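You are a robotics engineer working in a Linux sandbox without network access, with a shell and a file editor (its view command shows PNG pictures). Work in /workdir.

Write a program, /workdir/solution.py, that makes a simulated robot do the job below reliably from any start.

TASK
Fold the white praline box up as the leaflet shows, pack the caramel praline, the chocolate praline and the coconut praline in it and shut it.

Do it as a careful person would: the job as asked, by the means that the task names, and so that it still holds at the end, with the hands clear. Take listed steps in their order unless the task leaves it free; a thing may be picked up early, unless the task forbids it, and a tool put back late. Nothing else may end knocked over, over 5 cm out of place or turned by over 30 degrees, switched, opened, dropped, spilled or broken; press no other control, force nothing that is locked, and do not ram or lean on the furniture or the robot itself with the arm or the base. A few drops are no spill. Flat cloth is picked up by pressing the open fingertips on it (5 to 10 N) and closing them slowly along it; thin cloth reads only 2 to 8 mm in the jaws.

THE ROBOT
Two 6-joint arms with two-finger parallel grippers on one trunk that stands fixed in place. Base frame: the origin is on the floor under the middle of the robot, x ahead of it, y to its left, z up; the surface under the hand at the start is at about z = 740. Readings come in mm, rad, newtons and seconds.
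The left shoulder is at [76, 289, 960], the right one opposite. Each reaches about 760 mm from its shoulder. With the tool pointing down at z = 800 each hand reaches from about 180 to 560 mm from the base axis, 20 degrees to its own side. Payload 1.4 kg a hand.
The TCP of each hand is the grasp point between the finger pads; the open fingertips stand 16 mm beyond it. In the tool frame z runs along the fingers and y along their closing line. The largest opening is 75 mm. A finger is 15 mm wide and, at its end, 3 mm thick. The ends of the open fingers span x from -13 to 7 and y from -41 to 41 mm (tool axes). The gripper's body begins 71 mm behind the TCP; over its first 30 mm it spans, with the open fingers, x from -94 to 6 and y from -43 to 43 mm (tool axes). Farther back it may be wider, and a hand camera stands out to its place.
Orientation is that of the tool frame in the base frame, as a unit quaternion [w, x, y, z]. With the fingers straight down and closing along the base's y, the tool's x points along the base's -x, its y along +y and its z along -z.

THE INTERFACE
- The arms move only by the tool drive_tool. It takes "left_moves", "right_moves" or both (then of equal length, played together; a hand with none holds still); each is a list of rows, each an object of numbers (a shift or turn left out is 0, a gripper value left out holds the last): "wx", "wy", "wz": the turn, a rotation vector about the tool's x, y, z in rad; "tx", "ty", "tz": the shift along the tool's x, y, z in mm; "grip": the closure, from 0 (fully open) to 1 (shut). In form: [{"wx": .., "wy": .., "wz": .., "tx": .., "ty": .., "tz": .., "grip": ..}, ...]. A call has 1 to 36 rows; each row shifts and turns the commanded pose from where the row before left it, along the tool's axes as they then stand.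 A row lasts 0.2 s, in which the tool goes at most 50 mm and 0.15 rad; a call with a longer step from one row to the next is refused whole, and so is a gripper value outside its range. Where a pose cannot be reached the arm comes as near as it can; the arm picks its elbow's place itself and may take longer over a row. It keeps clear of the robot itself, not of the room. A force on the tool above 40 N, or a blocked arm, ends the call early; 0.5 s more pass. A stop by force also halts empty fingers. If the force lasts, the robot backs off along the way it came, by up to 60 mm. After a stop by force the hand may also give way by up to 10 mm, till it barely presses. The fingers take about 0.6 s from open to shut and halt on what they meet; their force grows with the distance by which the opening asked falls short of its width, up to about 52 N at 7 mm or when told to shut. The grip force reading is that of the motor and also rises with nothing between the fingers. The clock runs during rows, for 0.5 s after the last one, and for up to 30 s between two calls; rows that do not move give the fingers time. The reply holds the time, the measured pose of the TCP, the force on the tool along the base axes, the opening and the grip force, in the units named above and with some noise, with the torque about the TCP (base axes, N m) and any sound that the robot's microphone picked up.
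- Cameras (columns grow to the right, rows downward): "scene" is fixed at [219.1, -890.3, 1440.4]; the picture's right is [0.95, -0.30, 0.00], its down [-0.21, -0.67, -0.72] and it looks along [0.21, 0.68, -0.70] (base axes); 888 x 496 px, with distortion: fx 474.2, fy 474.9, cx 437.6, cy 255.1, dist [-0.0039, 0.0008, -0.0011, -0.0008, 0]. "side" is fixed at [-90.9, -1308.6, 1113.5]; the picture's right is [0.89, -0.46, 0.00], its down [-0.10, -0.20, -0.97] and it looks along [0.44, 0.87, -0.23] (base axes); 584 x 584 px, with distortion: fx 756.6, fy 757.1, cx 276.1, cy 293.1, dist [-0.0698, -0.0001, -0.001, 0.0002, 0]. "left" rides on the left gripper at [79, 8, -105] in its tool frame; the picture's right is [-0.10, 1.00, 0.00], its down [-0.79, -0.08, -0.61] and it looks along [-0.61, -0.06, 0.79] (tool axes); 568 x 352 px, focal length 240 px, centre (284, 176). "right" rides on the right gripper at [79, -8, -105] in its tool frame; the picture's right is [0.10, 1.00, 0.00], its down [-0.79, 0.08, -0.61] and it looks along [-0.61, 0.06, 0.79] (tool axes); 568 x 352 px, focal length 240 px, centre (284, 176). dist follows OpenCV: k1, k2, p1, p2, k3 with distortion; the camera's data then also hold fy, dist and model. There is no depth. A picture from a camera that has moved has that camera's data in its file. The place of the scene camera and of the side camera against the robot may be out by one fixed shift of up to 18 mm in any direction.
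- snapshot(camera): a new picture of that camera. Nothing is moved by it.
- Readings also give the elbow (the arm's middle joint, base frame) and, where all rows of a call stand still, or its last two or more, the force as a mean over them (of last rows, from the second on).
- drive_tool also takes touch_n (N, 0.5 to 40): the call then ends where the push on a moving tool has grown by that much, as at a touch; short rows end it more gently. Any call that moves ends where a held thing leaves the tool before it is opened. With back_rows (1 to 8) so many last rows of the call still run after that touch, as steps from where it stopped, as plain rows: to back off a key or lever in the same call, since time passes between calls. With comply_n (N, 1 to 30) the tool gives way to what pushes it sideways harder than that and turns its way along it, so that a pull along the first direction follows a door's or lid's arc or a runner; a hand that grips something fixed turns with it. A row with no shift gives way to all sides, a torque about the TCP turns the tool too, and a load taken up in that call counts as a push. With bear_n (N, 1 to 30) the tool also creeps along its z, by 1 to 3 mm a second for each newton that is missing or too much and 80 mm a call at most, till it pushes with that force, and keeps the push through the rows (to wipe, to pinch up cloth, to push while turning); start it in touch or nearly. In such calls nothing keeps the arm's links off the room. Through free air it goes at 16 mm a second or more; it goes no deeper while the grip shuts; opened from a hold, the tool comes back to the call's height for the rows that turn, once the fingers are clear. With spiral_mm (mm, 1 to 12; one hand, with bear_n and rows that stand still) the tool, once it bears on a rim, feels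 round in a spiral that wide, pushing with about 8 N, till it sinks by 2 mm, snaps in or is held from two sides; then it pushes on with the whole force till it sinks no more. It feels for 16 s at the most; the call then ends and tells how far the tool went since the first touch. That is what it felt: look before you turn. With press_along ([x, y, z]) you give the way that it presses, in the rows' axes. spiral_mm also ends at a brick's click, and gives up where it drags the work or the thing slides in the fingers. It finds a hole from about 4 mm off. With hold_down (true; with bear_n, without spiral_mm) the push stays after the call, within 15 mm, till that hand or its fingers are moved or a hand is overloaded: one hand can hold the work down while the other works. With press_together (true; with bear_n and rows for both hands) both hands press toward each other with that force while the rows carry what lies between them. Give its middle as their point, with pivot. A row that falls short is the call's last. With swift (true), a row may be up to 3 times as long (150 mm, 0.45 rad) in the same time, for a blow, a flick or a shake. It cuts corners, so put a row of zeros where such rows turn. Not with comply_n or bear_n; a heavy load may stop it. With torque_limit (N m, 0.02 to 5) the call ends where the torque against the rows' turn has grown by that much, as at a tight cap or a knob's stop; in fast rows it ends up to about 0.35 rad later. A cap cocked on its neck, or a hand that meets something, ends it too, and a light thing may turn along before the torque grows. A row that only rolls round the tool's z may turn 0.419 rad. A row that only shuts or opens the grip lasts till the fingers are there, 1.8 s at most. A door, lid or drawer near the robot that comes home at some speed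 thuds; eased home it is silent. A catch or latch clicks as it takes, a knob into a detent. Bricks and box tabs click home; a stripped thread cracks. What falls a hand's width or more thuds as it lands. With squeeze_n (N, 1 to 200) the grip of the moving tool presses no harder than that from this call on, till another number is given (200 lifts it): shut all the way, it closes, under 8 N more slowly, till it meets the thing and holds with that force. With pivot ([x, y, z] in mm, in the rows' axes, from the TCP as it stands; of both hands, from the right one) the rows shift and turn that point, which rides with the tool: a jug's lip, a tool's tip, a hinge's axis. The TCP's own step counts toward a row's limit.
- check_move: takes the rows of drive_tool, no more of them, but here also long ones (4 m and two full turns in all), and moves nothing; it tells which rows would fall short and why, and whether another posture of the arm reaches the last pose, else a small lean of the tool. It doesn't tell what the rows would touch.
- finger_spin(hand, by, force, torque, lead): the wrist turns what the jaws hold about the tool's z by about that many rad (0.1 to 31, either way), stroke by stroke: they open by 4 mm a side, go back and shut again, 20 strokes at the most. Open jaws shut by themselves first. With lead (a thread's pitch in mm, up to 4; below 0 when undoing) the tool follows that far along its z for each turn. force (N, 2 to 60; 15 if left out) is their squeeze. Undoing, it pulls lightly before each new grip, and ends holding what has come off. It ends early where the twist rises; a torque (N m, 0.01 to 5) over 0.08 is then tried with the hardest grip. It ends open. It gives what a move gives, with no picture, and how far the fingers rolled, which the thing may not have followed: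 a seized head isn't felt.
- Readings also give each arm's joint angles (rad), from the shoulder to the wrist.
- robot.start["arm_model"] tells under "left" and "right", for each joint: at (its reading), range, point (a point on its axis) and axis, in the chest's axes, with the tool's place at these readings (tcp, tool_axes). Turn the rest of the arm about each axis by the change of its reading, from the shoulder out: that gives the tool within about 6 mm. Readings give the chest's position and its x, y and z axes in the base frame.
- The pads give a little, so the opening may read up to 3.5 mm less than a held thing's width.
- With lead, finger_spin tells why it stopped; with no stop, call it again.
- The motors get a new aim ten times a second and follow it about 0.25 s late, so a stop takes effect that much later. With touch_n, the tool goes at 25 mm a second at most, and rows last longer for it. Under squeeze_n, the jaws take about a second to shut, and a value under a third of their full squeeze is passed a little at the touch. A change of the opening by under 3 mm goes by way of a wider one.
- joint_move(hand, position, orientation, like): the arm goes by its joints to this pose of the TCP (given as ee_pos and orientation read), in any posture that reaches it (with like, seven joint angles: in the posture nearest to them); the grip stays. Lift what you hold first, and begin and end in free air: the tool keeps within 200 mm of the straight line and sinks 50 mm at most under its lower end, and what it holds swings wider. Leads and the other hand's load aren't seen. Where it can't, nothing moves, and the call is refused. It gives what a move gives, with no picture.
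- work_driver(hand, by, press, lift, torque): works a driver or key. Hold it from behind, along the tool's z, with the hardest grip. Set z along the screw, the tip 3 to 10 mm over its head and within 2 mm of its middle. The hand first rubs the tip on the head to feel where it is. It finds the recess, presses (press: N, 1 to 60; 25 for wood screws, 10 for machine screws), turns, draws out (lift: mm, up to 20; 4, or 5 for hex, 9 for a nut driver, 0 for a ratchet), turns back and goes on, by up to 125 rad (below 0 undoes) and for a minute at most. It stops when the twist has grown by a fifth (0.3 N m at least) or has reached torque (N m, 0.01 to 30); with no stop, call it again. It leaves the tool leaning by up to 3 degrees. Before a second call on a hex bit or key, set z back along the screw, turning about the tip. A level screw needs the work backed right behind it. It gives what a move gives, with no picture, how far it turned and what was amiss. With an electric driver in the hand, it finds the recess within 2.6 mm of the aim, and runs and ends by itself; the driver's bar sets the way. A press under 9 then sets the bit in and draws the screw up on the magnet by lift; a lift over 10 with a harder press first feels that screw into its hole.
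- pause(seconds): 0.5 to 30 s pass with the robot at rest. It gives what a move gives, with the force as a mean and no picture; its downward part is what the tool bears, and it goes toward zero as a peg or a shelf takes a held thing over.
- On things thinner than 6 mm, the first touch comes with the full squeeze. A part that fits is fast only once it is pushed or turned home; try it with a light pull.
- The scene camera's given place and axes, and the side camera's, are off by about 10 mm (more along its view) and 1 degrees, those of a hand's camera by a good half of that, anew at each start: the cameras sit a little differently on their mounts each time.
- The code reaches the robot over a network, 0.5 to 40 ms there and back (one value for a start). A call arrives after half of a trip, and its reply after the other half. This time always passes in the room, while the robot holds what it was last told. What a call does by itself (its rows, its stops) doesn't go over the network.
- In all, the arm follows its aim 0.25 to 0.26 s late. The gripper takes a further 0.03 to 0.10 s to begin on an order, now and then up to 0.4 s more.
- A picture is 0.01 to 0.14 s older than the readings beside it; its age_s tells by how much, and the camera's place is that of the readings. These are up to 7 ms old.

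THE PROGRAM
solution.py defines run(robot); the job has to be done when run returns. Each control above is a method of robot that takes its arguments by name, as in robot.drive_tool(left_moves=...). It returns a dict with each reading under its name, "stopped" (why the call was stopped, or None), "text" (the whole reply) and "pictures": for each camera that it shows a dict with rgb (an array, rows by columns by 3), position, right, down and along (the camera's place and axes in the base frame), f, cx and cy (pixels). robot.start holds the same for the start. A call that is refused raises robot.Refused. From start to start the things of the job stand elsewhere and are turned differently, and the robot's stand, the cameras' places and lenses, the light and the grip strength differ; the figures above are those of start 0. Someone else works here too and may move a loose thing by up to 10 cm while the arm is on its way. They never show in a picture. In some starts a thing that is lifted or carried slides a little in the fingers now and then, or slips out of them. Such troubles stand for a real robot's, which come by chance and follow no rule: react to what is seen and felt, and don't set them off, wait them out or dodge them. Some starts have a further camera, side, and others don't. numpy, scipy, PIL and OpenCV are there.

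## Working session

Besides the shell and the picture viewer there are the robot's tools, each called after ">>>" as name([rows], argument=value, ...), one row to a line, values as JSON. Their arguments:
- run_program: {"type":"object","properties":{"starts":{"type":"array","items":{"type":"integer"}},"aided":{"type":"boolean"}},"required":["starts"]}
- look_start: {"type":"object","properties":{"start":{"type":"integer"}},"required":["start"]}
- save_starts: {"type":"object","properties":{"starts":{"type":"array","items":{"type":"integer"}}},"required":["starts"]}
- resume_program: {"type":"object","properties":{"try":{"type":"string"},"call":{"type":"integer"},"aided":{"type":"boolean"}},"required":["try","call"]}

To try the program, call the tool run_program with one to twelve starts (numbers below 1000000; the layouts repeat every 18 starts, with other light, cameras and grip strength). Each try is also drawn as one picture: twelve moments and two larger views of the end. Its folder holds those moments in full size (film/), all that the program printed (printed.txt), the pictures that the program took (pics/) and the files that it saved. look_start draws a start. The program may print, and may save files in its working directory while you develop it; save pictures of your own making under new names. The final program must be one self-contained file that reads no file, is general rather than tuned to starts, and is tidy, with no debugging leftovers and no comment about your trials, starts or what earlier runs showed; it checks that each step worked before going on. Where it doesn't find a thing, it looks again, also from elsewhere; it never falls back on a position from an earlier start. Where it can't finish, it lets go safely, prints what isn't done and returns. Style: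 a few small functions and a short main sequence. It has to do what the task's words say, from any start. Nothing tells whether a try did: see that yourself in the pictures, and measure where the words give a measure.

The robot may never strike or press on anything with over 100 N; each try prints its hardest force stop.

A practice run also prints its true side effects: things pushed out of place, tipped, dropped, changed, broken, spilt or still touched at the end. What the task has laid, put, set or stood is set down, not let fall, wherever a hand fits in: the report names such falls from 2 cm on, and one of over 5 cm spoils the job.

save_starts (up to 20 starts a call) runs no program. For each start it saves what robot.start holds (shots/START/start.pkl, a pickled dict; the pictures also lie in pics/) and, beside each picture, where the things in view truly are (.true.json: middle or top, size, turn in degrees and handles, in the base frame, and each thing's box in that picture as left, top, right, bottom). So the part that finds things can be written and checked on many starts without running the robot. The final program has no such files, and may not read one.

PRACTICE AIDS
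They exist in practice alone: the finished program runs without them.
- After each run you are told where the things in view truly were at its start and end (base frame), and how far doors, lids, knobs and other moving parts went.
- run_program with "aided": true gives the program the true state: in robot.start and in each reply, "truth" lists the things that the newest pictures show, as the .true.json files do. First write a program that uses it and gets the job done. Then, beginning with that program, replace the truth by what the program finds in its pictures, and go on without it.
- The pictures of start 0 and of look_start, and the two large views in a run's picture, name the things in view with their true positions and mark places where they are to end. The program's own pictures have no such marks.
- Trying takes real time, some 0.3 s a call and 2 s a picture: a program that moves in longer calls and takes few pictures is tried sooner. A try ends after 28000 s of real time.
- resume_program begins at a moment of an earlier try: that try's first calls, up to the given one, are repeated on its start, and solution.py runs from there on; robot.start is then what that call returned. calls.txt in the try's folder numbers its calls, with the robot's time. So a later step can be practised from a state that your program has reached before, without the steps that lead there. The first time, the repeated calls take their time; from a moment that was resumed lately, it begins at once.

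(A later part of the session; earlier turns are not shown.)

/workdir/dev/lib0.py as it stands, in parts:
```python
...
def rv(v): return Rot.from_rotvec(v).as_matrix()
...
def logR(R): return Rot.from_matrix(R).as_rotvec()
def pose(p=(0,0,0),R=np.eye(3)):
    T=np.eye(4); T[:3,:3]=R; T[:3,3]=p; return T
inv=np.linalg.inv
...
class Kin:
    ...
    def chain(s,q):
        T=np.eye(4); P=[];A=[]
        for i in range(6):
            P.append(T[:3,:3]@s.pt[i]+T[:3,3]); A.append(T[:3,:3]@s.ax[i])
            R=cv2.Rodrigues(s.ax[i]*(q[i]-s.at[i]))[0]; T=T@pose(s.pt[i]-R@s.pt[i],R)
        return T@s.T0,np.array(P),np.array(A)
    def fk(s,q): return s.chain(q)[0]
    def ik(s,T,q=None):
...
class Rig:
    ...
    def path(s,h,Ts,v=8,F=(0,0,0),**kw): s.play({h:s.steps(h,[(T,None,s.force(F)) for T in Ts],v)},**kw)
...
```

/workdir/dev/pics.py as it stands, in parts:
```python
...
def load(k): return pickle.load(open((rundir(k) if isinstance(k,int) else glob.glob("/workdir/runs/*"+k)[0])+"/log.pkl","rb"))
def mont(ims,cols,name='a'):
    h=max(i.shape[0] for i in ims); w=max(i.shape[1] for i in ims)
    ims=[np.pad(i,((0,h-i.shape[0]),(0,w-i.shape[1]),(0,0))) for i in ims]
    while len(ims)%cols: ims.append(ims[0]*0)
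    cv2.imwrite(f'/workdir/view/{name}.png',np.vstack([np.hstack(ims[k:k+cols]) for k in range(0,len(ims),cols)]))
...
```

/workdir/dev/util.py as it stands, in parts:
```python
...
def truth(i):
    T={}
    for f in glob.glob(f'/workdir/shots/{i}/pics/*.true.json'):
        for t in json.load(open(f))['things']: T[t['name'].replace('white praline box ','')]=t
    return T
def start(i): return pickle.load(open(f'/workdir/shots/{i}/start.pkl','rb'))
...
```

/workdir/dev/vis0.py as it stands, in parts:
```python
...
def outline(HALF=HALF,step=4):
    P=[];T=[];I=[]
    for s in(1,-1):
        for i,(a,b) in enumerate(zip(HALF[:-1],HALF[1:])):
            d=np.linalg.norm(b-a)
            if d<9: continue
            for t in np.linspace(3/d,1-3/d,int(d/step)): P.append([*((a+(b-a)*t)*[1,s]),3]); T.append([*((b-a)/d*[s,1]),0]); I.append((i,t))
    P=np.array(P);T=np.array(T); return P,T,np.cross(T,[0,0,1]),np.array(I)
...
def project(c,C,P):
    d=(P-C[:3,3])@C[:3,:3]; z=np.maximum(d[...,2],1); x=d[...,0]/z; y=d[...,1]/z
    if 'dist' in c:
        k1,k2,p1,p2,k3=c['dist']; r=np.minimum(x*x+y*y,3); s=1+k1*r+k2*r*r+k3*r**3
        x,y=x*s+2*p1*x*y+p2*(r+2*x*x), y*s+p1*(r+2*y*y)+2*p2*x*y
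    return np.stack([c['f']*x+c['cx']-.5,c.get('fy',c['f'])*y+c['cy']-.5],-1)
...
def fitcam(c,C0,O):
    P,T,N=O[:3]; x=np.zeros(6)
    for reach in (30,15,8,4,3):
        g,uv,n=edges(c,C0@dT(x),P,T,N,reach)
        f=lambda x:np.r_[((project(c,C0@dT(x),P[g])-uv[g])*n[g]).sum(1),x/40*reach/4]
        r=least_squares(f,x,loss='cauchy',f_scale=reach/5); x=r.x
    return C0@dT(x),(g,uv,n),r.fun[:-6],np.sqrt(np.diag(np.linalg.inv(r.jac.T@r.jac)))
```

```bash
cd /workdir; cat dev/e.py; cat dev/e_side.py; cat dev/vis0.py; cat dev/cal1.py; cat dev/pics.py; cat dev/last.sh; cat dev/util.py
```

```text
def main(g):
    B=g.B; rng=np.random.default_rng(1)
    def jgo(h,q,gap):
        K=g.kin[h]; q0=K.ik(g.aim[h],g.q(h))[0]; T0=g.aim[h]; T1=K.fk(q); way=[]
        for s in np.linspace(0,1,7)[1:]:
            T=K.fk(q0+(q-q0)*s); way.append((T,gap,[0,0,0,0]))
        g.play({h:g.steps(h,way,35,0.1)})
    for h in('right','left'):
        o='left' if h=='right' else 'right'
        jgo(o,np.array([-0.3,0.1,1.4,1.4,1.57,0]),75)
        K=g.kin[h]; n=0
        while n<(22 if h=='right' else 12):
            p=[rng.uniform(-300,150),rng.uniform(-110,110),rng.uniform(50,220)]
            R=Rx(rng.uniform(-35,35))@Ry(rng.uniform(-35,35))@Rz(rng.uniform(0,360))@DOWN
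            T=tipT(B,p,R); q,m=K.ik(T)
            if m<0.15 or (T@[80,0,-105,1])[0]<200 or (T@[-43,0,-200,1])[0]<230: continue
            c=inv(B)@T@[79,0,-105,1]; d=(inv(B)@T)[:3,:3]@[-.5,0,.87]; hit=c[:3]-d*c[2]/d[2]
            if d[2]>-.6 or not(-330<hit[0]<150 and abs(hit[1])<120): continue
            if min(K.fk(g.q(h)+(q-g.q(h))*s)[2,3] for s in(.3,.5,.7))<800: continue
            jgo(h,q,75 if n%4==3 else 0); g.snap(h); n+=1
        if h=='right':
            for p,R in (([-385,-125],Rz(190)@DOWN),([-50,-162],Rx(-30)@Rz(150)@DOWN),([-165,-150],Ry(-30)@Rz(90)@DOWN)):
                q,m=K.ik(tipT(B,[*p,90],R))
                if m<0.05: continue
                jgo(h,q,0); g.go(h,tipT(B,[*p,15],R)); g.snap(h)
                for N in (3,12,24):
                    g.go(h,tipT(B,[*p,0],R),F=[0,0,-N],v=6); g.show('p',h,B); g.snap(h)
                g.go(h); g.go(h,tipT(B,[*p,100],R))
def main(g):
    h='right'; drag(g,pose([390,-170,740],Rz(90)))
    name='left side'; W=50; c=-90
    HH=lambda:g.box()@pose([0,-96.5,0],Rz(-90))
    H=HH(); land(g,H,c,17,-3,25,-15); g.snap(h)
    g.go(h,hand(H,c,15,-3,62.5,2),62.5,F=[0,0,-25,-15*np.sign(c)],v=2); g.show('shut',h,H,-31*np.sign(c)); g.snap(h)
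    g.go(h,None,0,F=[0,0,-25,-15*np.sign(c)],v=100,squeeze_n=18); gap=g.r['right_opening']; g.show('sq',h,H,-gap/2*np.sign(c))
    for p in (5,15,30,42):
        g.go(h,hand(H,c,gap-49,p,gap),F=[0,0,-25,-gap/2*np.sign(c)]); g.show('roll',h,H,-gap/2*np.sign(c))
    g.snap(h); g.gap[h]=g.r['right_opening']+5; g.go(h,None,75,F=[0,0,-10,-gap/2*np.sign(c)],v=100,squeeze_n=200)
    leave(g,H,c,14,10)
    for stage in range(3):
        t0=g.truth[name]['now']; D=min(52,69-W*cosd(t0)); c0=W*sind(t0)
        if t0<5: return
        H=HH(); land(g,H,c,D,0,18,-37,z=c0+10); g.snap(h)
        pg=[]
        for t in np.arange(t0,181,10):
            cc=min(c0,np.interp(t,[t0,max(t0+20,90)],[c0,26])); p,q=link(W,D,t,cc) if t<130 else (0,0)
            if t-p>88: p,q=link(24,D,t,0)
            if p>48: break
            pg.append((p,min(q,75)))
        say(t,pg[-1])
        for i in range(0,len(pg),3): roll(g,H,c,D,pg[i:i+3],18)
        g.snap(h); leave(g,H,c,D,10,60)
    for i in range(2):
        g.r=g.robot.pause(seconds=10); g.note(g.r); g.show('wait',h,H)
from lib0 import *
from scipy.optimize import least_squares
from scipy.ndimage import map_coordinates, gaussian_filter1d
HALF=np.array([(207,0),(207,35),(209.5,37),(209.5,68),(207,70),(207,90),(155,93.5),(155,98.5),(160.4,98.5),(160.4,134),(141,144.4),(100,144.4),(100,146.2),(-96.7,146.2),(-96.7,144.4),(-133.4,144.4),(-153.3,134.4),(-153.3,98.5),(-155,92),(-160.5,103.5),(-171,115),(-184.5,125),(-200.6,133.8),(-319.3,133.8),(-334.8,92),(-342.5,92),(-342.5,87),(-383.4,75.7),(-383.4,0)])
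def outline(HALF=HALF,step=4):
    P=[];T=[];I=[]
    for s in(1,-1):
        for i,(a,b) in enumerate(zip(HALF[:-1],HALF[1:])):
            d=np.linalg.norm(b-a)
            if d<9: continue
            for t in np.linspace(3/d,1-3/d,int(d/step)): P.append([*((a+(b-a)*t)*[1,s]),3]); T.append([*((b-a)/d*[s,1]),0]); I.append((i,t))
    P=np.array(P);T=np.array(T); return P,T,np.cross(T,[0,0,1]),np.array(I)
def campose(p): return pose(p['position'],Rot.from_matrix(np.array([p['right'],p['down'],p['along']]).T).as_matrix())
def project(c,C,P):
    d=(P-C[:3,3])@C[:3,:3]; z=np.maximum(d[...,2],1); x=d[...,0]/z; y=d[...,1]/z
    if 'dist' in c:
        k1,k2,p1,p2,k3=c['dist']; r=np.minimum(x*x+y*y,3); s=1+k1*r+k2*r*r+k3*r**3
        x,y=x*s+2*p1*x*y+p2*(r+2*x*x), y*s+p1*(r+2*y*y)+2*p2*x*y
    return np.stack([c['f']*x+c['cx']-.5,c.get('fy',c['f'])*y+c['cy']-.5],-1)
def sample(im,uv):
    uv=np.clip(uv,-9,9999).astype(np.float32); return cv2.remap(im,uv[...,0],uv[...,1],cv2.INTER_LINEAR,borderValue=0)
def edges(c,C,P,T,N,reach):
    im=c['rgb'].astype(np.float32)
    uv=project(c,C,P); t=project(c,C,P+T)-uv; n=t[:,::-1]*[1,-1]; n/=np.linalg.norm(n,axis=1)[:,None]+1e-9
    n*=np.sign(((project(c,C,P+N)-uv)*n).sum(1))[:,None]
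    s=np.arange(-reach-3,reach+3.1,.5); v=sample(im,uv[:,None]+s[None,:,None]*n[:,None])
    ratio=v[...,2]/(v[...,0]+1); card=(ratio>.55)&(v[...,0]>85); wood=(ratio<.52)&(v[...,0]>40)
    gr=-np.gradient(v[...,2],axis=1)
    ok=np.roll(card,4,1)&np.roll(wood,-4,1); ok[:,:6]=ok[:,-6:]=False
    sc=ok*gr/(1+(s/reach)**2); k=sc.argmax(1); good=sc.max(1)>2
    idx=np.clip(k[:,None]+np.arange(-3,4),0,len(s)-1); w=np.maximum(np.take_along_axis(gr,idx,1),0)**2+1e-9
    off=(w*s[idx]).sum(1)/w.sum(1)
    return good,uv+off[:,None]*n,n
def dT(x): return pose(x[:3],rv(np.array(x[3:6])/300))
def fitcam(c,C0,O):
    P,T,N=O[:3]; x=np.zeros(6)
    for reach in (30,15,8,4,3):
        g,uv,n=edges(c,C0@dT(x),P,T,N,reach)
        f=lambda x:np.r_[((project(c,C0@dT(x),P[g])-uv[g])*n[g]).sum(1),x/40*reach/4]
        r=least_squares(f,x,loss='cauchy',f_scale=reach/5); x=r.x
    return C0@dT(x),(g,uv,n),r.fun[:-6],np.sqrt(np.diag(np.linalg.inv(r.jac.T@r.jac)))
from vis0 import *; from pics import load,mont
O=outline(); D={}
for run in('012_start13','012_start16'):
    L=load(run); T={t['name'].replace('white praline box ',''):t for t in L[0]['r']['truth']}
    ax=np.array(T['front wall']['pivot'])-T['back wall']['pivot']+np.array(T['inner wall']['centre'])-T['back wall']['centre']
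    B=pose([*T['white praline box']['centre'][:2],740],Rz(np.degrees(np.arctan2(ax[1],ax[0]))))@pose([-1.5,0,0]); out=[]
    for i,e in enumerate(L[1:],1):
        for h,c in e['r'].get('pictures',{}).items():
            C0=inv(B)@campose(c); C,ed,res,sd=fitcam(c,C0,O)
            out.append(dict(i=i,h=h,c=c,C=B@C,C0=B@C0,ed=ed,r=e['last'],cmd=e['cmd'][h],res=res,sd=sd))
    D[run]=(B,L[0]['r'],out)
    print(run,[(o['i'],len(o['res']),round(float(np.median(abs(o['res']))),2)) for o in out][::3],'dist' in out[0]['c'],out[0]['c']['f'])
pickle.dump(D,open('cal.pkl','wb'))
#!/usr/bin/env python3
# pics.py run cols width idx[:crop]...   (run: -1 = last, or a number)
import sys,glob,pickle,cv2,numpy as np,os
def rundir(k):
    ds=sorted(glob.glob('/workdir/runs/*'),key=lambda d:int(os.path.basename(d).split('_')[0]))
    return ds[k] if k<0 else [d for d in ds if int(os.path.basename(d).split('_')[0])==k][0]
def load(k): return pickle.load(open((rundir(k) if isinstance(k,int) else glob.glob("/workdir/runs/*"+k)[0])+"/log.pkl","rb"))
def mont(ims,cols,name='a'):
    h=max(i.shape[0] for i in ims); w=max(i.shape[1] for i in ims)
    ims=[np.pad(i,((0,h-i.shape[0]),(0,w-i.shape[1]),(0,0))) for i in ims]
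    while len(ims)%cols: ims.append(ims[0]*0)
    cv2.imwrite(f'/workdir/view/{name}.png',np.vstack([np.hstack(ims[k:k+cols]) for k in range(0,len(ims),cols)]))
if __name__=='__main__':
    cv2.imwrite('/workdir/view/a.png',np.zeros((8,8,3),np.uint8))
    L=load(sys.argv[1] if "_" in sys.argv[1] else int(sys.argv[1])); cols,w=int(sys.argv[2]),int(sys.argv[3])
    have=[i for i,e in enumerate(L) if i and e['r'].get('pictures')]
    sel=[]
    for a in sys.argv[4:] or ['0-9999']:
        a,_,c=a.partition(':')
        lo,_,hi=a.partition('-'); sel+=[(i,c) for i in have if int(lo)<=i<=int(hi or lo)]
    ims=[]
    for i,c in sel:
        for n,p in L[i]['r']['pictures'].items():
            if os.environ.get('C') and n not in os.environ['C']: continue
            im=p['rgb'][...,::-1]
            if c: c=[int(x) for x in c.split(',')]; im=im[c[1]:c[3],c[0]:c[2]]
            s=w/im.shape[1]; im=cv2.resize(im,(w,int(im.shape[0]*s)),interpolation=cv2.INTER_CUBIC if s>1 else cv2.INTER_AREA)
            im=(255*(im/255.)**float(os.environ.get('G',0.85))).astype(np.uint8)
            cv2.putText(im,f"{i} {n} {L[i].get('tag','')}",(4,14),0,0.5,(0,160,0),1); ims.append(im)
    mont(ims,cols)
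#!/bin/bash
d=$(ls -d /workdir/runs/* | sort -V | tail -${1:-1}); for x in $d; do echo $x; cat $x/out.txt; tail -5 $x/printed.txt; done
import json,glob,pickle,cv2,numpy as np
def truth(i):
    T={}
    for f in glob.glob(f'/workdir/shots/{i}/pics/*.true.json'):
        for t in json.load(open(f))['things']: T[t['name'].replace('white praline box ','')]=t
    return T
def start(i): return pickle.load(open(f'/workdir/shots/{i}/start.pkl','rb'))
def proj(c,P):
    d=np.asarray(P,float)-np.asarray(c['position'])
    z=d@np.asarray(c['along']); x=d@np.asarray(c['right'])/z; y=d@np.asarray(c['down'])/z
    if 'dist' in c:
        k1,k2,p1,p2,k3=c['dist']; r=x*x+y*y; s=1+k1*r+k2*r*r+k3*r**3
        x,y=x*s+2*p1*x*y+p2*(r+2*x*x), y*s+p1*(r+2*y*y)+2*p2*x*y
    return np.stack([c['f']*x+c['cx'],c.get('fy',c['f'])*y+c['cy']],-1)
def rect(c,o,ex,ey,xr,yr,s=2):
    X,Y=np.meshgrid(np.arange(xr[0],xr[1],1/s),np.arange(yr[1],yr[0],-1/s))
    P=np.asarray(o)+X[...,None]*np.asarray(ex)+Y[...,None]*np.asarray(ey)
    uv=proj(c,P).astype(np.float32)
    return cv2.remap(c['rgb'][...,::-1].copy(),uv[...,0],uv[...,1],cv2.INTER_CUBIC)
def loadpic(p):
    c=json.load(open(p.replace('.png','.json'))); c['rgb']=cv2.imread(p)[...,::-1].copy()
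    for k in('position','right','down','along'): c[k]=np.array(c[k],float)
    return c
def grid(im,xr,yr,s,step=10,lab=50):
    im=(255*(im/255.)**0.6).astype(np.uint8); o=im.copy()
    for x in range(int(np.ceil(xr[0]/step))*step,xr[1],step):
        u=int((x-xr[0])*s); cv2.line(o,(u,0),(u,im.shape[0]),(255,0,0) if x%lab else (0,0,255),1)
    for y in range(int(np.ceil(yr[0]/step))*step,yr[1],step):
        v=int((yr[1]-y)*s); cv2.line(o,(0,v),(im.shape[1],v),(255,0,0) if y%lab else (0,0,255),1)
    im=cv2.addWeighted(im,0.8,o,0.2,0)
    for x in range(int(np.ceil(xr[0]/lab))*lab,xr[1],lab): cv2.putText(im,str(x),(int((x-xr[0])*s),12),0,0.45,(0,120,0),1)
    for y in range(int(np.ceil(yr[0]/lab))*lab,yr[1],lab): cv2.putText(im,str(y),(0,int((yr[1]-y)*s)),0,0.45,(0,120,0),1)
    return im
```

View /workdir/start0/pics/000_scene.png

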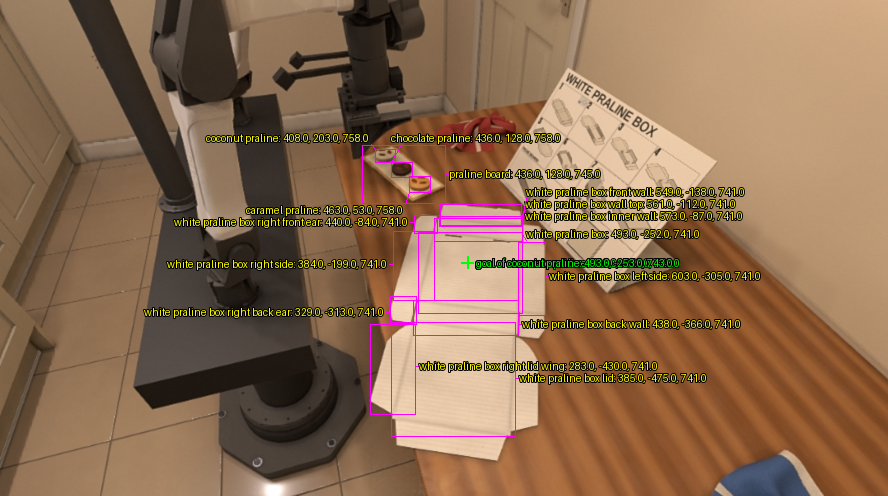

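```bash
cd /workdir; ls view pics runs; python3 -c "
import sys; sys.path.insert(0,'dev')
from util import *
T=truth(0)
for k,v in T.items(): print(k,{a:b for a,b in v.items() if a not in('name','box')})
"
```

```text
pics:

runs:
002_start1
003_start13
004_start13
005_start13
006_start13
007_start13
008_start13
009_start13
010_start13
011_start13
012_start13
012_start16

view:
a.png
s.png
scenes0.png
scenes1.png
scenes2.png
white praline box {'centre': [493.0, -252.0, 741.0], 'size': [193.0, 203.0, 3.0], 'yaw': 154.0, 'tilt': 0, 'foot_top_z': [740.0, 743.0]}
caramel praline {'centre': [463.0, 53.0, 758.0], 'size': [54.0, 52.0, 17.0], 'yaw': -160.0, 'tilt': 0, 'foot_top_z': [750.0, 767.0]}
inside {'top': [493.0, -253.0, 743.0], 'size': [166.0, 166.0], 'yaw': 154.0}
chocolate praline {'centre': [436.0, 128.0, 758.0], 'size': [54.0, 52.0, 17.0], 'yaw': -120.0, 'tilt': 0, 'foot_top_z': [750.0, 767.0]}
coconut praline {'centre': [408.0, 203.0, 758.0], 'size': [54.0, 52.0, 17.0], 'yaw': -80.0, 'tilt': 0, 'foot_top_z': [750.0, 767.0]}
praline board {'centre': [436.0, 128.0, 745.0], 'size': [100.0, 240.0, 10.0], 'yaw': 20.0, 'tilt': 0, 'foot_top_z': [740.0, 750.0]}
right front ear {'centre': [440.0, -84.0, 741.0], 'handles': [[453.0, -66.0, 741.0]], 'moves': 'turns', 'axis': [0.9, -0.44, 0.0], 'pivot': [426.0, -110.0, 741.0], 'now': -0.0, 'shut_open': [90.0, 0.0]}
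right side {'centre': [384.0, -199.0, 741.0], 'moves': 'turns', 'axis': [0.44, 0.9, 0.0], 'pivot': [407.0, -210.0, 741.0], 'now': 0.0, 'shut_open': [90.0, 0.0]}
right back ear {'centre': [329.0, -313.0, 741.0], 'handles': [[324.0, -334.0, 741.0]], 'moves': 'turns', 'axis': [-0.9, 0.44, 0.0], 'pivot': [341.0, -287.0, 741.0], 'now': 0.0, 'shut_open': [90.0, 0.0]}
inner wall {'centre': [573.0, -87.0, 741.0], 'handles': [[580.0, -72.0, 741.0]], 'moves': 'turns', 'axis': [0.9, -0.44, 0.0], 'pivot': [562.0, -109.0, 741.0], 'now': 0.0, 'shut_open': [90.0, 0.0]}
wall top {'centre': [561.0, -112.0, 741.0], 'moves': 'turns', 'axis': [0.9, -0.44, 0.0], 'pivot': [559.0, -115.0, 741.0], 'now': -0.0, 'shut_open': [90.0, 0.0]}
front wall {'centre': [549.0, -138.0, 741.0], 'moves': 'turns', 'axis': [0.9, -0.44, 0.0], 'pivot': [538.0, -160.0, 741.0], 'now': -0.0, 'shut_open': [90.0, 0.0]}
back wall {'centre': [438.0, -366.0, 741.0], 'moves': 'turns', 'axis': [-0.9, 0.44, 0.0], 'pivot': [449.0, -343.0, 741.0], 'now': -0.0, 'shut_open': [90.0, 0.0]}
right lid wing {'centre': [283.0, -430.0, 741.0], 'handles': [[265.0, -434.0, 741.0]], 'moves': 'turns', 'axis': [0.44, 0.9, 0.0], 'pivot': [302.0, -435.0, 741.0], 'now': 0.0, 'shut_open': [90.0, 0.0]}
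lid {'centre': [385.0, -475.0, 741.0], 'moves': 'turns', 'axis': [-0.9, 0.44, 0.0], 'pivot': [427.0, -388.0, 741.0], 'now': 0.0, 'shut_open': [90.0, 0.0]}
left side {'centre': [603.0, -305.0, 741.0], 'moves': 'turns', 'axis': [-0.44, -0.9, 0.0], 'pivot': [580.0, -294.0, 741.0], 'now': 0.0, 'shut_open': [90.0, 0.0]}
```

```bash
cd /workdir/dev; cat > /tmp/l.py <<'E'
import sys; sys.path.insert(0,'/workdir/dev')
from util import *; from pics import mont
ims=[]
for i in (0,3,7,13):
    s=start(i); im=s['pictures']['side']['rgb'][...,::-1]; ims.append(cv2.resize(im,(584,584)))
mont(ims,2)
E
python3 /tmp/l.py; ls /workdir/runs/011_start13 /workdir/runs/011_start13/film; cat /workdir/runs/011_start13/out.txt
```

```text
/workdir/runs/011_start13:
calls.txt
film
film.png
log.pkl
out.txt
pics
printed.txt
solution.py

/workdir/runs/011_start13/film:
00_0s.png
01_0s.png
02_7s.png
03_7s.png
04_13s.png
05_13s.png
06_23s.png
07_23s.png
08_30s.png
09_30s.png
10_30s.png
11_30s.png
4 drag r -60,0,3 > -48,-9,4 F 6,-5,6 g70 | 399,-128,741 y179 t0 
9 down r -17,-0,2 > -21,0,-1 F -6,-3,25 g74 | 398,-131,741 y179 t0 
11 shut r -15,0,2 > -16,1,-0 F 2,1,22 g66 | 399,-131,741 y179 t0 
13 sq r -17,0,2 > -18,1,-0 F 5,2,22 g66 | 399,-131,741 y179 t0 
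14 roll r -17,-0,3 > -19,-1,-1 F 7,4,22 g66 | 399,-131,741 y179 t0 LS11
15 roll r -17,-0,3 > -14,-2,-2 F -1,-1,21 g54 | 398,-131,741 y179 t0 LS24
16 roll r -17,-0,3 > -21,-0,-10 F 2,-1,18 g31 | 396,-131,741 y179 t0 LS8
   ! stopped in row 3 (right hand): the arm was blocked (hand on something outside); the commanded pose is now the measured one ['stops so far: 1', 'stopped in row 3 (right hand): the arm was blocked (hand on something outside); the commanded pose is now the measured one']
17 roll r -24,-1,-15 > -24,-1,-15 F 1,-0,0 g0 | 395,-132,741 y180 t0 LS8
```

View /workdir/view/a.png

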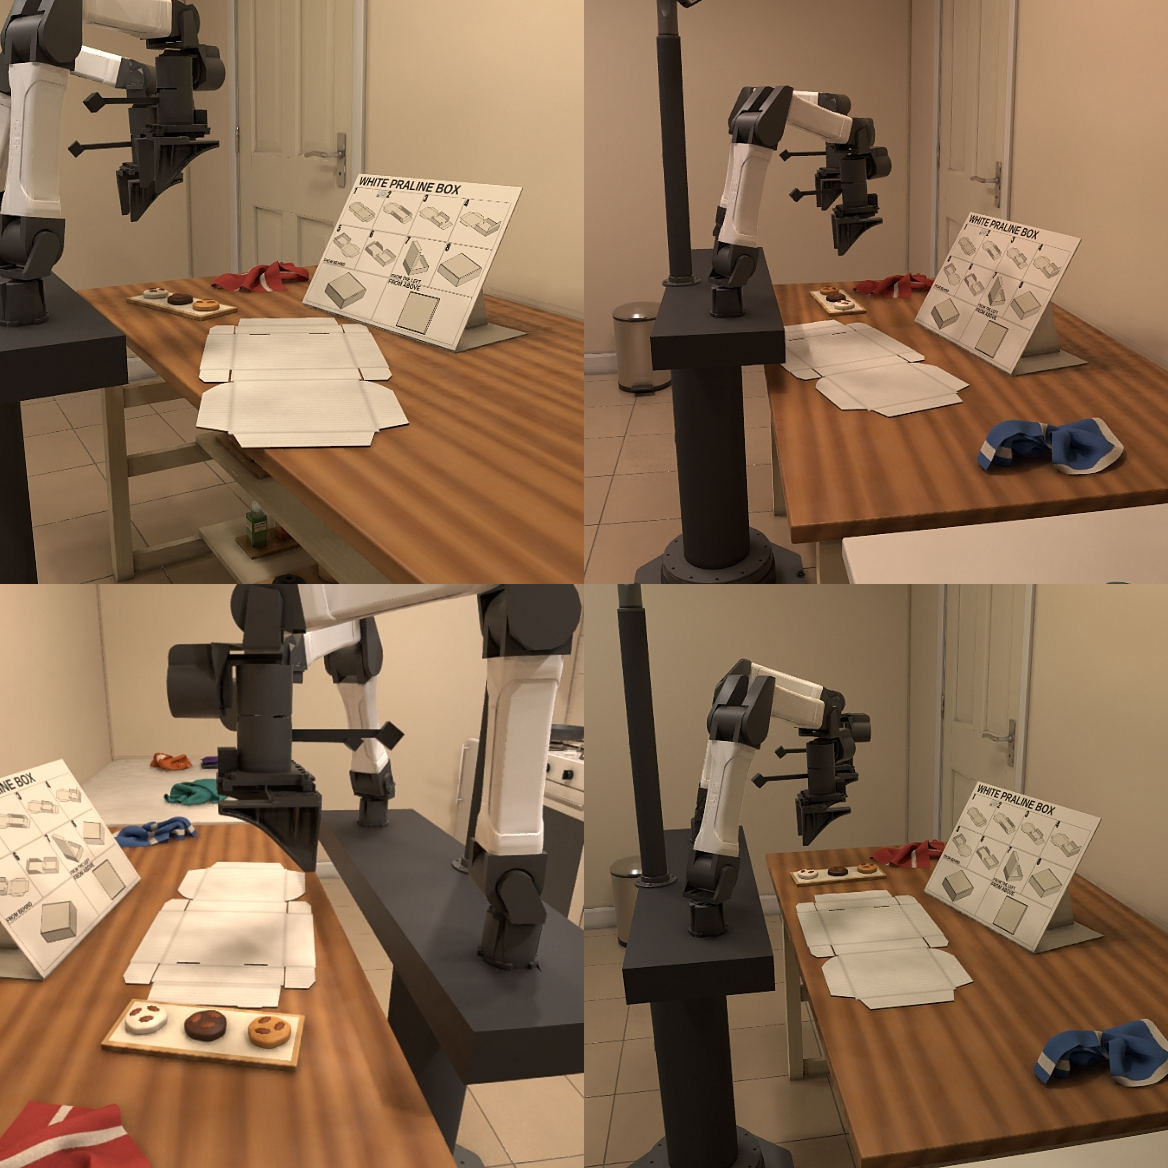

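```bash
cd /workdir/dev; cat > cal2.py <<'E'
from vis0 import *
np.set_printoptions(precision=2)
D=pickle.load(open('cal.pkl','rb'))
def grav(K,q):
    T,P,A=K.chain(q)
    pts=[((P[1]+P[2])/2,1.47,2),((P[2]+P[3])/2,0.98,3),((P[3]+P[4])/2,0.47,4),(P[4],0.4,5),((T@[-43,0,-130,1])[:3],0.9,6),((T@[79,0,-105,1])[:3],0.05,6)]
    t=np.zeros(6)
    for p,m,n in pts: t[:n]+=np.cross(A[:n],p-P[:n])@[0,0,-9.81*m]/1000
    return t
if __name__=='__main__':
  for run,(B,st,out) in D.items():
    for h in('right','left'):
        K=Kin(st,h); O=[o for o in out if o['h']==h][:22]
        Q=[np.array(o['r'][h+'_joint angles'])[J] for o in O]; G=[grav(K,q) for q in Q]
        M=[inv(K.fk(q))@o['C0'] for q,o in zip(Q,O)]
        print(run,h,'mount',np.mean([m[:3,3] for m in M],0),np.std([m[:3,3] for m in M],0))
        print(' grav',np.mean(G,0),np.std(G,0))
        def res(x,pri=True):
            r=[]
            for q,g,m,o in zip(Q,G,M,O):
                C=K.fk(q+np.radians(x[6:12]+x[12:18]*g+x[18:24]*np.tanh(g/.05)))@m@pose(x[:3],rv(np.radians(x[3:6])))
                E=inv(o['C'])@C; r.append(np.r_[(E@[0,0,140,1])[:3]-[0,0,140],np.degrees(logR(E[:3,:3]))*2])
            return np.r_[np.ravel(r),x[:3]/5*.5,x[3:6]/.6*.5,x[6:12]/1.5*.5,x[12:18]/.5*.5,x[18:24]/.5*.5] if pri else np.array(r)
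        for n in(0,6,12,18,24):
            x=np.zeros(24)
            if n: x[:n]=least_squares(lambda y:res(np.r_[y,np.zeros(24-n)]),x[:n],loss='soft_l1').x
            r=res(x,False); print(n,'rms',np.sqrt((r**2).mean(0)),'med',np.median(abs(r),0)); 
            if n>=12: print('    ',x[:n].reshape(-1,6).tolist().__repr__() if 0 else ' '.join(str(v) for v in x[:n].reshape(-1,6)))
E
python3 cal2.py
```

```text
012_start13 right mount [  79.49   -7.9  -105.7 ] [0.35 0.38 0.26]
 grav [0.   9.96 5.42 0.19 0.03 0.  ] [0.   1.87 0.49 0.31 0.13 0.02]
0 rms [3.31 2.5  6.87 2.53 1.75 0.82] med [2.78 1.87 6.7  1.85 1.05 0.66]
6 rms [1.44 2.07 1.21 2.1  1.24 0.82] med [0.96 0.94 0.85 1.27 1.   0.68]
12 rms [1.28 1.97 1.01 1.41 0.71 0.48] med [0.75 0.68 0.45 0.7  0.62 0.41]
     [ 2.92  1.44 -7.84 -0.23 -0.17 -0.21] [ 0.42 -0.23  0.53 -0.91  0.67  0.79]
18 rms [1.06 1.83 1.08 1.32 0.57 0.4 ] med [0.59 0.68 0.49 0.54 0.39 0.24]
     [ 2.7   0.54 -6.42 -0.02 -0.19 -0.19] [ 0.44 -1.14 -0.26 -0.77  0.7   0.8 ] [ 0.    0.06  0.12  0.66  1.22 -0.05]
24 rms [1.07 1.82 1.1  1.32 0.55 0.4 ] med [0.6  0.67 0.5  0.52 0.34 0.29]
     [ 2.69  0.56 -6.48 -0.02 -0.2  -0.19] [ 0.44 -1.02 -0.27 -0.79  0.69  0.8 ] [ 0.    0.06  0.13  0.47  1.32 -0.01] [ 0.   -0.11 -0.03  0.09 -0.01 -0.07]
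012_start13 left mount [  79.16    7.74 -105.24] [0.31 0.38 0.25]
 grav [ 0.   11.56  5.9   0.59 -0.   -0.01] [0.   1.69 0.48 0.26 0.11 0.02]
0 rms [5.72 2.67 4.46 1.77 5.02 5.09] med [3.9  2.7  4.53 1.61 3.8  5.17]
6 rms [4.33 1.27 1.28 1.61 1.65 0.96] med [3.9  0.76 0.68 1.49 0.94 0.95]
12 rms [2.05 0.94 0.83 0.47 0.75 0.51] med [1.38 0.82 0.65 0.37 0.26 0.4 ]
     [-3.24  0.25  1.87  0.1   0.4  -0.01] [0.16 0.42 0.18 0.07 1.02 3.34]
18 rms [1.18 0.82 0.75 0.45 0.74 0.4 ] med [0.63 0.54 0.6  0.42 0.32 0.38]
     [-2.65 -1.13  4.06  0.15  0.36 -0.06] [ 0.18 -0.53 -1.35 -0.18  1.05  3.36] [-0.    0.03  0.31  0.61  0.28  0.05]
24 rms [1.16 0.82 0.74 0.46 0.75 0.4 ] med [0.63 0.54 0.6  0.43 0.32 0.28]
     [-2.63 -1.12  4.12  0.11  0.38 -0.05] [ 0.18 -0.46 -1.28 -0.11  1.05  3.37] [-0.    0.03  0.32  0.56  0.36  0.01] [ 0.   -0.05 -0.13 -0.01 -0.07  0.13]
012_start16 right mount [  79.4    -8.06 -105.53] [0.61 0.43 0.34]
 grav [0.   7.17 4.93 0.07 0.06 0.  ] [0.   1.72 0.59 0.39 0.11 0.02]
0 rms [ 6.06  8.02 10.64  7.46  8.93  8.04] med [3.38 6.66 9.82 5.07 8.92 5.26]
6 rms [5.63 7.73 5.37 5.53 8.73 6.49] med [3.1  5.44 3.07 3.53 8.26 4.5 ]
12 rms [4.86 6.99 2.88 5.13 2.42 2.43] med [1.49 3.74 1.88 1.74 1.02 0.58]
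     [-0.44  4.75  3.08  0.2   0.36  0.79] [ 1.26 -3.89  6.15 -8.12  0.44  2.89]
18 rms [4.92 6.49 2.15 5.2  2.09 2.19] med [1.87 3.5  1.29 1.86 1.   0.64]
     [-0.64  3.16  5.41  0.3   0.53  0.96] [ 1.15 -7.01  5.75 -7.38  0.43  2.75] [ 0.    0.35  0.03  0.14  2.09 -0.01]
24 rms [4.62 6.57 2.   5.08 2.24 2.3 ] med [0.98 3.84 0.87 1.86 1.2  0.81]
     [-0.73  2.75  5.66  0.38  0.51  0.92] [ 1.14 -6.79  5.38 -7.22  0.43  2.77] [ 0.    0.35  0.02 -0.78  0.13  0.  ] [ 0.   -0.32  0.3   0.53  0.47  0.02]
012_start16 left mount [  78.92    7.58 -104.74] [0.49 0.42 0.41]
 grav [ 0.   11.95  6.1   0.73 -0.02  0.01] [0.   1.55 0.27 0.26 0.12 0.03]
0 rms [18.42 20.9  21.25  9.75  8.35  4.46] med [17.15 21.1   5.6   3.61  9.26  2.83]
6 rms [18.89 17.45 22.79  8.08  6.89  4.3 ] med [18.9   5.62  4.91  2.51  2.78  2.39]
12 rms [11.3  14.74 21.82  4.96  1.22  1.  ] med [0.75 1.36 1.71 0.77 0.43 0.68]
     [-1.2   0.63  6.11  0.2  -0.45  0.19] [-2.44  3.08 -3.07  5.09 -0.2  -3.63]
18 rms [11.73 14.44 21.87  5.02  0.97  0.87] med [0.67 1.09 2.02 0.77 0.45 0.54]
     [-0.03 -0.91  7.47  0.37 -0.26  0.29] [-2.42  2.99 -6.71  3.9  -0.3  -3.64] [ 0.   -0.02  0.58  2.13 -0.21  0.02]
24 rms [11.64 14.44 21.86  5.03  0.95  0.83] med [0.76 1.14 2.   0.8  0.44 0.53]
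     [-0.07 -1.17  7.67  0.41 -0.29  0.28] [-2.41  2.64 -6.16  3.58 -0.27 -3.62] [-0.   -0.01  0.55  2.21 -0.56  0.  ] [-0.    0.23 -0.31  0.27  0.16  0.  ]
```

```bash
cd /workdir/dev; cat > cal3.py <<'E'
from cal2 import *
O_=outline()
for run,(B,st,out) in D.items():
    for h in('right','left'):
        K=Kin(st,h); O=[o for o in out if o['h']==h][:22]
        Q=np.array([np.array(o['r'][h+'_joint angles'])[J] for o in O]); G=[grav(K,q) for q in Q]
        S=np.tanh(np.diff(np.vstack([K.at,Q]),axis=0)/.03)
        M=[inv(K.fk(q))@o['C0'] for q,o in zip(Q,O)]
        def model(x,i): 
            g=G[i]; return K.fk(Q[i]+np.radians(x[6:12]+x[12:18]*g+x[18:24]*S[i]+x[24:30]*np.tanh(g/.05)+x[30:36]*(Q[i]-Q.mean(0))))@M[i]@pose(x[:3],rv(np.radians(x[3:6])))
        def res(x,pri=True):
            r=[]
            for i,o in enumerate(O):
                E=inv(o['C'])@model(x,i); r.append(np.r_[(E@[0,0,140,1])[:3]-[0,0,140],np.degrees(logR(E[:3,:3]))*2])
            return np.r_[np.ravel(r),x[:3]/5*.3,x[3:6]/.6*.3,x[6:12]/3*.3,x[12:]/.5*.3] if pri else np.array(r)
        def fit(n):
            x=np.zeros(36); x[:n]=least_squares(lambda y:res(np.r_[y,np.zeros(36-n)]),x[:n],loss='soft_l1',f_scale=.5).x; return x
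        for it in range(2):
            x=fit(12)
            for i,o in enumerate(O):
                C,ed,r,sd=fitcam(o['c'],inv(B)@model(x,i),O_); o.update(C=B@C,ed=ed,res=r,sd=sd)
        print(run,h,[(len(o['res']),round(float(np.median(abs(o['res']))),2)) for o in O])
        for n in(12,18,24,30,36):
            x=fit(n); r=res(x,False); print(n,'rms',np.sqrt((r**2).mean(0)),'med',np.median(abs(r),0)); 
            if n in(24,36): print('    ',' '.join(str(v) for v in x[:n].reshape(-1,6)))
pickle.dump(D,open('cal.pkl','wb'))
E
time python3 cal3.py
```

```text
012_start13 right [(124, 0.1), (171, 0.1), (266, 0.11), (231, 0.11), (83, 0.07), (185, 0.06), (275, 0.09), (115, 0.09), (208, 0.09), (151, 0.07), (126, 0.1), (168, 0.12), (171, 0.08), (245, 0.09), (227, 0.2), (257, 0.09), (250, 0.1), (152, 0.08), (175, 0.1), (187, 0.09), (168, 0.16), (125, 0.09)]
12 rms [1.29 1.98 1.01 1.42 0.7  0.48] med [0.83 0.67 0.45 0.68 0.58 0.38]
18 rms [1.05 1.83 1.07 1.34 0.55 0.4 ] med [0.56 0.69 0.45 0.5  0.37 0.23]
24 rms [1.08 1.69 1.13 1.28 0.45 0.35] med [0.33 0.57 0.47 0.48 0.35 0.22]
     [ 2.51  1.2  -6.53  0.05 -0.12 -0.27] [ 0.4  -1.52  0.05 -0.9   0.79  0.9 ] [-0.    0.1   0.08  0.75  0.68 -0.15] [-0.16 -0.08 -0.04 -0.01 -0.2  -0.04]
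30 rms [1.1  1.69 1.13 1.28 0.43 0.35] med [0.29 0.47 0.45 0.47 0.39 0.24]
36 rms [1.02 1.61 1.15 1.28 0.42 0.33] med [0.33 0.47 0.44 0.5  0.33 0.21]
     [ 2.52  0.81 -6.12 -0.04 -0.13 -0.28] [ 0.39 -1.28  0.04 -0.81  0.79  0.89] [ 0.    0.07  0.08  0.64 -0.04 -0.02] [-0.18 -0.06 -0.03 -0.01 -0.18 -0.06] [ 0.   -0.03  0.    0.07 -0.1  -0.11] [ 0.15  0.14 -0.01  0.03 -0.56 -0.01]
012_start13 left [(193, 0.08), (284, 0.17), (188, 0.12), (214, 0.1), (184, 0.18), (291, 0.13), (146, 0.09), (114, 0.12), (295, 0.09), (313, 0.14), (152, 0.11), (193, 0.11)]
12 rms [2.07 0.97 0.85 0.43 0.73 0.49] med [1.4  0.75 0.6  0.38 0.17 0.38]
18 rms [1.26 0.82 0.75 0.42 0.73 0.39] med [0.6  0.48 0.61 0.4  0.29 0.37]
24 rms [1.25 0.46 0.54 0.32 0.63 0.43] med [0.33 0.27 0.3  0.2  0.15 0.19]
     [-2.3  -0.31  2.91  0.12  0.25  0.15] [ 0.23 -0.14 -1.28 -0.4   1.08  3.66] [-0.    0.02  0.28  0.78  0.2  -0.04] [-0.15 -0.   -0.    0.11 -0.12 -0.09]
30 rms [1.23 0.47 0.52 0.32 0.64 0.44] med [0.34 0.26 0.3  0.2  0.15 0.19]
36 rms [1.21 0.48 0.52 0.26 0.53 0.37] med [0.27 0.11 0.17 0.14 0.14 0.14]
     [-2.11 -0.7   3.85  0.06  0.23  0.14] [ 0.23  0.65 -1.49 -0.04  1.09  3.63] [ 0.   -0.06  0.34  0.32  0.08 -0.  ] [-0.14  0.02  0.02  0.21 -0.07 -0.11] [ 0.    0.02 -0.04 -0.   -0.16 -0.19] [-0.12  0.44 -0.46 -0.92 -0.64 -0.04]
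012_start16 right [(197, 0.1), (206, 0.13), (196, 0.1), (86, 0.05), (130, 0.07), (82, 0.05), (200, 0.08), (192, 0.1), (119, 0.21), (95, 0.09), (65, 0.07), (168, 0.11), (110, 0.12), (79, 0.15), (214, 0.19), (224, 0.1), (207, 0.09), (242, 0.12), (93, 0.16), (126, 0.1), (220, 0.16), (163, 0.19)]
12 rms [4.86 8.01 4.04 7.95 2.86 2.6 ] med [1.97 3.22 2.45 1.67 0.86 0.49]
18 rms [4.86 7.71 3.34 7.97 2.64 2.34] med [1.9  3.07 1.69 1.81 0.66 0.64]
24 rms [5.15 7.53 3.33 8.03 2.52 2.39] med [2.14 3.18 0.62 1.91 0.63 0.54]
     [-0.87  3.7   3.31  0.26  0.79  0.61] [ 1.13 -7.09  7.37 -7.91  0.4   3.23] [ 0.    0.39 -0.25  0.27  1.22 -0.  ] [-0.02 -0.31 -0.23 -0.07 -0.21  0.05]
30 rms [4.65 7.71 3.34 7.86 2.67 2.51] med [1.   3.64 0.58 1.69 0.99 0.64]
36 rms [3.09 7.32 3.67 7.86 3.04 2.61] med [1.1  0.71 0.92 1.78 1.57 0.93]
     [-2.    0.77  7.39  0.31  0.72  0.46] [ 0.59 -9.05  6.39 -6.73  0.34  2.94] [ 0.    0.59 -0.18  0.1  -0.01  0.  ] [-0.37 -0.2  -0.09 -0.16  0.15  0.24] [ 0.   -0.12  0.11  0.52  0.1  -0.06] [ 2.65 -0.37  0.75  1.46 -1.   -0.42]
012_start16 left [(142, 0.1), (109, 0.09), (129, 0.12), (165, 0.08), (228, 0.17), (140, 0.13), (139, 0.07), (233, 0.1), (177, 0.09), (213, 0.09), (158, 0.15), (121, 0.1)]
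12 rms [3.36 2.58 2.29 1.38 1.22 0.83] med [0.58 0.99 0.83 0.7  0.4  0.54]
18 rms [2.01 2.16 2.24 1.37 0.99 0.65] med [0.45 0.44 1.37 0.6  0.42 0.32]
24 rms [1.6  1.53 2.24 1.23 0.97 0.71] med [0.46 0.39 1.37 0.52 0.6  0.4 ]
     [-0.37 -1.51  8.36  0.22  0.06  0.31] [-2.39  3.41 -7.84  4.06 -0.3  -3.89] [ 0.   -0.05  0.72  2.46 -0.45 -0.  ] [-0.17 -0.18 -0.22 -0.22  0.05  0.01]
30 rms [1.59 1.56 2.24 1.23 0.96 0.69] med [0.48 0.39 1.39 0.57 0.56 0.42]
36 rms [1.4  0.61 2.26 1.34 0.95 0.67] med [0.45 0.42 1.55 0.54 0.42 0.37]
     [ 0.53 -1.3   8.74  0.03 -0.07  0.21] [-2.28  3.24 -7.32  4.38 -0.13 -3.76] [ 0.   -0.06  0.74  1.39 -0.03 -0.01] [-0.13 -0.17 -0.12  0.02 -0.2  -0.03] [ 0.    0.08 -0.12  0.1  -0.18 -0.17] [-1.01 -0.64 -0.85 -1.34  0.53 -0.01]
real	0m31.001s
user	0m31.019s
sys	0m0.172s
```

```bash
cd /workdir/dev; cat > cal4.py <<'E'
from cal2 import *; from pics import mont
np.set_printoptions(precision=1,floatmode='fixed')
B,st,out=D['012_start16']; h='right'; K=Kin(st,h); O=[o for o in out if o['h']==h][:22]; ims=[]
for o in O:
    q=np.array(o['r'][h+'_joint angles'])[J]; M=inv(K.fk(q))@o['C0']@pose([-1,1,7],rv(np.radians([.3,.7,.5])))
    qt,_=K.ik(o['C']@inv(M),q); qc,_=K.ik(o['cmd'],q)
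    print(o['i'],np.degrees(q).round().astype(int),np.degrees(qt-q),grav(K,q)[1:5],'sd',o['sd'].max().round(1))
    im=o['c']['rgb'][...,::-1].copy(); g,uv,n=o['ed']
    for u in project(o['c'],inv(B)@o['C'],outline()[0]): cv2.circle(im,tuple(int(x) for x in np.clip(u,-99,999)),1,(255,0,0),-1)
    ims.append(cv2.resize(im,None,fx=.6,fy=.6,interpolation=cv2.INTER_AREA))
mont(ims[:20],4)
E
python3 cal4.py
```

```text
3 [  6  14 122  64  90 -31] [ 0.9 -5.1  5.5 -6.9  0.1  3.3] [ 6.7  4.6 -0.3 -0.0] sd 0.9
5 [41 14 99 60 98 28] [ 3.1 -2.2  3.3 -4.7  1.8  5.6] [ 8.3  6.0  0.4 -0.0] sd 2.2
7 [ -6 -10 146  27  83 -94] [-0.1 -7.0  4.8 -4.4 -0.2  1.9] [ 3.9  5.5  0.7 -0.0] sd 1.4
9 [ 20  24 120  19  77  94] [ 3.1 -3.6  5.3 -7.0  3.4  5.3] [8.7 5.0 0.7 0.1] sd 8.7
11 [ 19  25 110  60  77  83] [ 1.2 -3.7  5.0 -6.6 -0.3  3.3] [ 8.6  4.8 -0.1  0.1] sd 2.9
13 [ 24  47  89  72 109  46] [ 1.3 -4.4  7.9 -8.6 -0.3  4.0] [11.0  4.3 -0.5 -0.1] sd 8.1
15 [ 30   6 139  25  88 -22] [ 2.7 -4.3  4.7 -5.8  2.0  4.8] [ 5.7  4.7  0.4 -0.0] sd 0.9
17 [ 14   9 120  60 110 -81] [ 1.6 -5.3  5.7 -6.7 -0.2  3.6] [ 6.6  5.1 -0.0 -0.2] sd 1.0
20 [-43   4 121  64  67  94] [-4.9 -2.0  3.3 -3.8 -2.2 -3.9] [ 6.0  5.3 -0.0  0.2] sd 2.9
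22 [-23  17 131  46  73  48] [-3.0 -5.0  6.2 -7.0 -0.6 -2.1] [ 6.6  4.0 -0.2  0.1] sd 4.1
24 [-28   7 132  44  87 107] [18.1  3.2 -0.6 -1.7 17.8 24.9] [6.0 4.8 0.2 0.1] sd 2.8
26 [-22  18 126  40  72   4] [-1.3 -5.0  5.8 -6.5  0.2  1.0] [7.2 4.4 0.1 0.1] sd 1.6
28 [-19  19 115  70  73  92] [-1.6 -4.4  5.5 -6.5 -0.5  0.4] [ 7.5  4.6 -0.4  0.2] sd 2.7
30 [-22  25 111  69  82  67] [ -0.7  -9.0  12.9 -14.4   0.1   1.3] [ 8.3  4.4 -0.4  0.1] sd 4.0
32 [ 22  11 136  17  58  92] [ 2.1 -3.9  3.5 -4.6  1.5  3.8] [6.6 4.8 0.6 0.2] sd 1.8
34 [ 20  -5 127  54  87 -67] [ 2.6 -5.4  4.6 -5.5  0.9  4.7] [ 5.0  5.8  0.3 -0.0] sd 1.2
36 [  5   8 117  56  89 -70] [ 0.8 -5.7  6.0 -6.8  0.1  3.0] [ 6.8  5.5  0.2 -0.1] sd 1.4
38 [  2  24 118  64  76   9] [ 0.6 -4.5  5.7 -7.5  0.4  2.7] [ 7.7  3.9 -0.5  0.1] sd 0.7
40 [-12   1 130  56  88  95] [  2.7 -10.7  11.9 -11.2   1.6   5.0] [5.3 5.1 0.0 0.1] sd 4.1
42 [-21   4 133  48  71  64] [-2.1 -5.9  6.0 -5.5 -0.7 -0.9] [5.5 4.9 0.1 0.2] sd 6.7
44 [10 39 91 73 63 19] [ 0.4 -4.3  6.8 -8.4  0.5  3.0] [10.5  4.7 -0.4  0.2] sd 1.1
46 [ 34  18 100  43 102 -45] [ 2.2 -3.0  4.2 -5.6  1.8  3.8] [ 9.0  6.2  0.7 -0.1] sd 2.7
```

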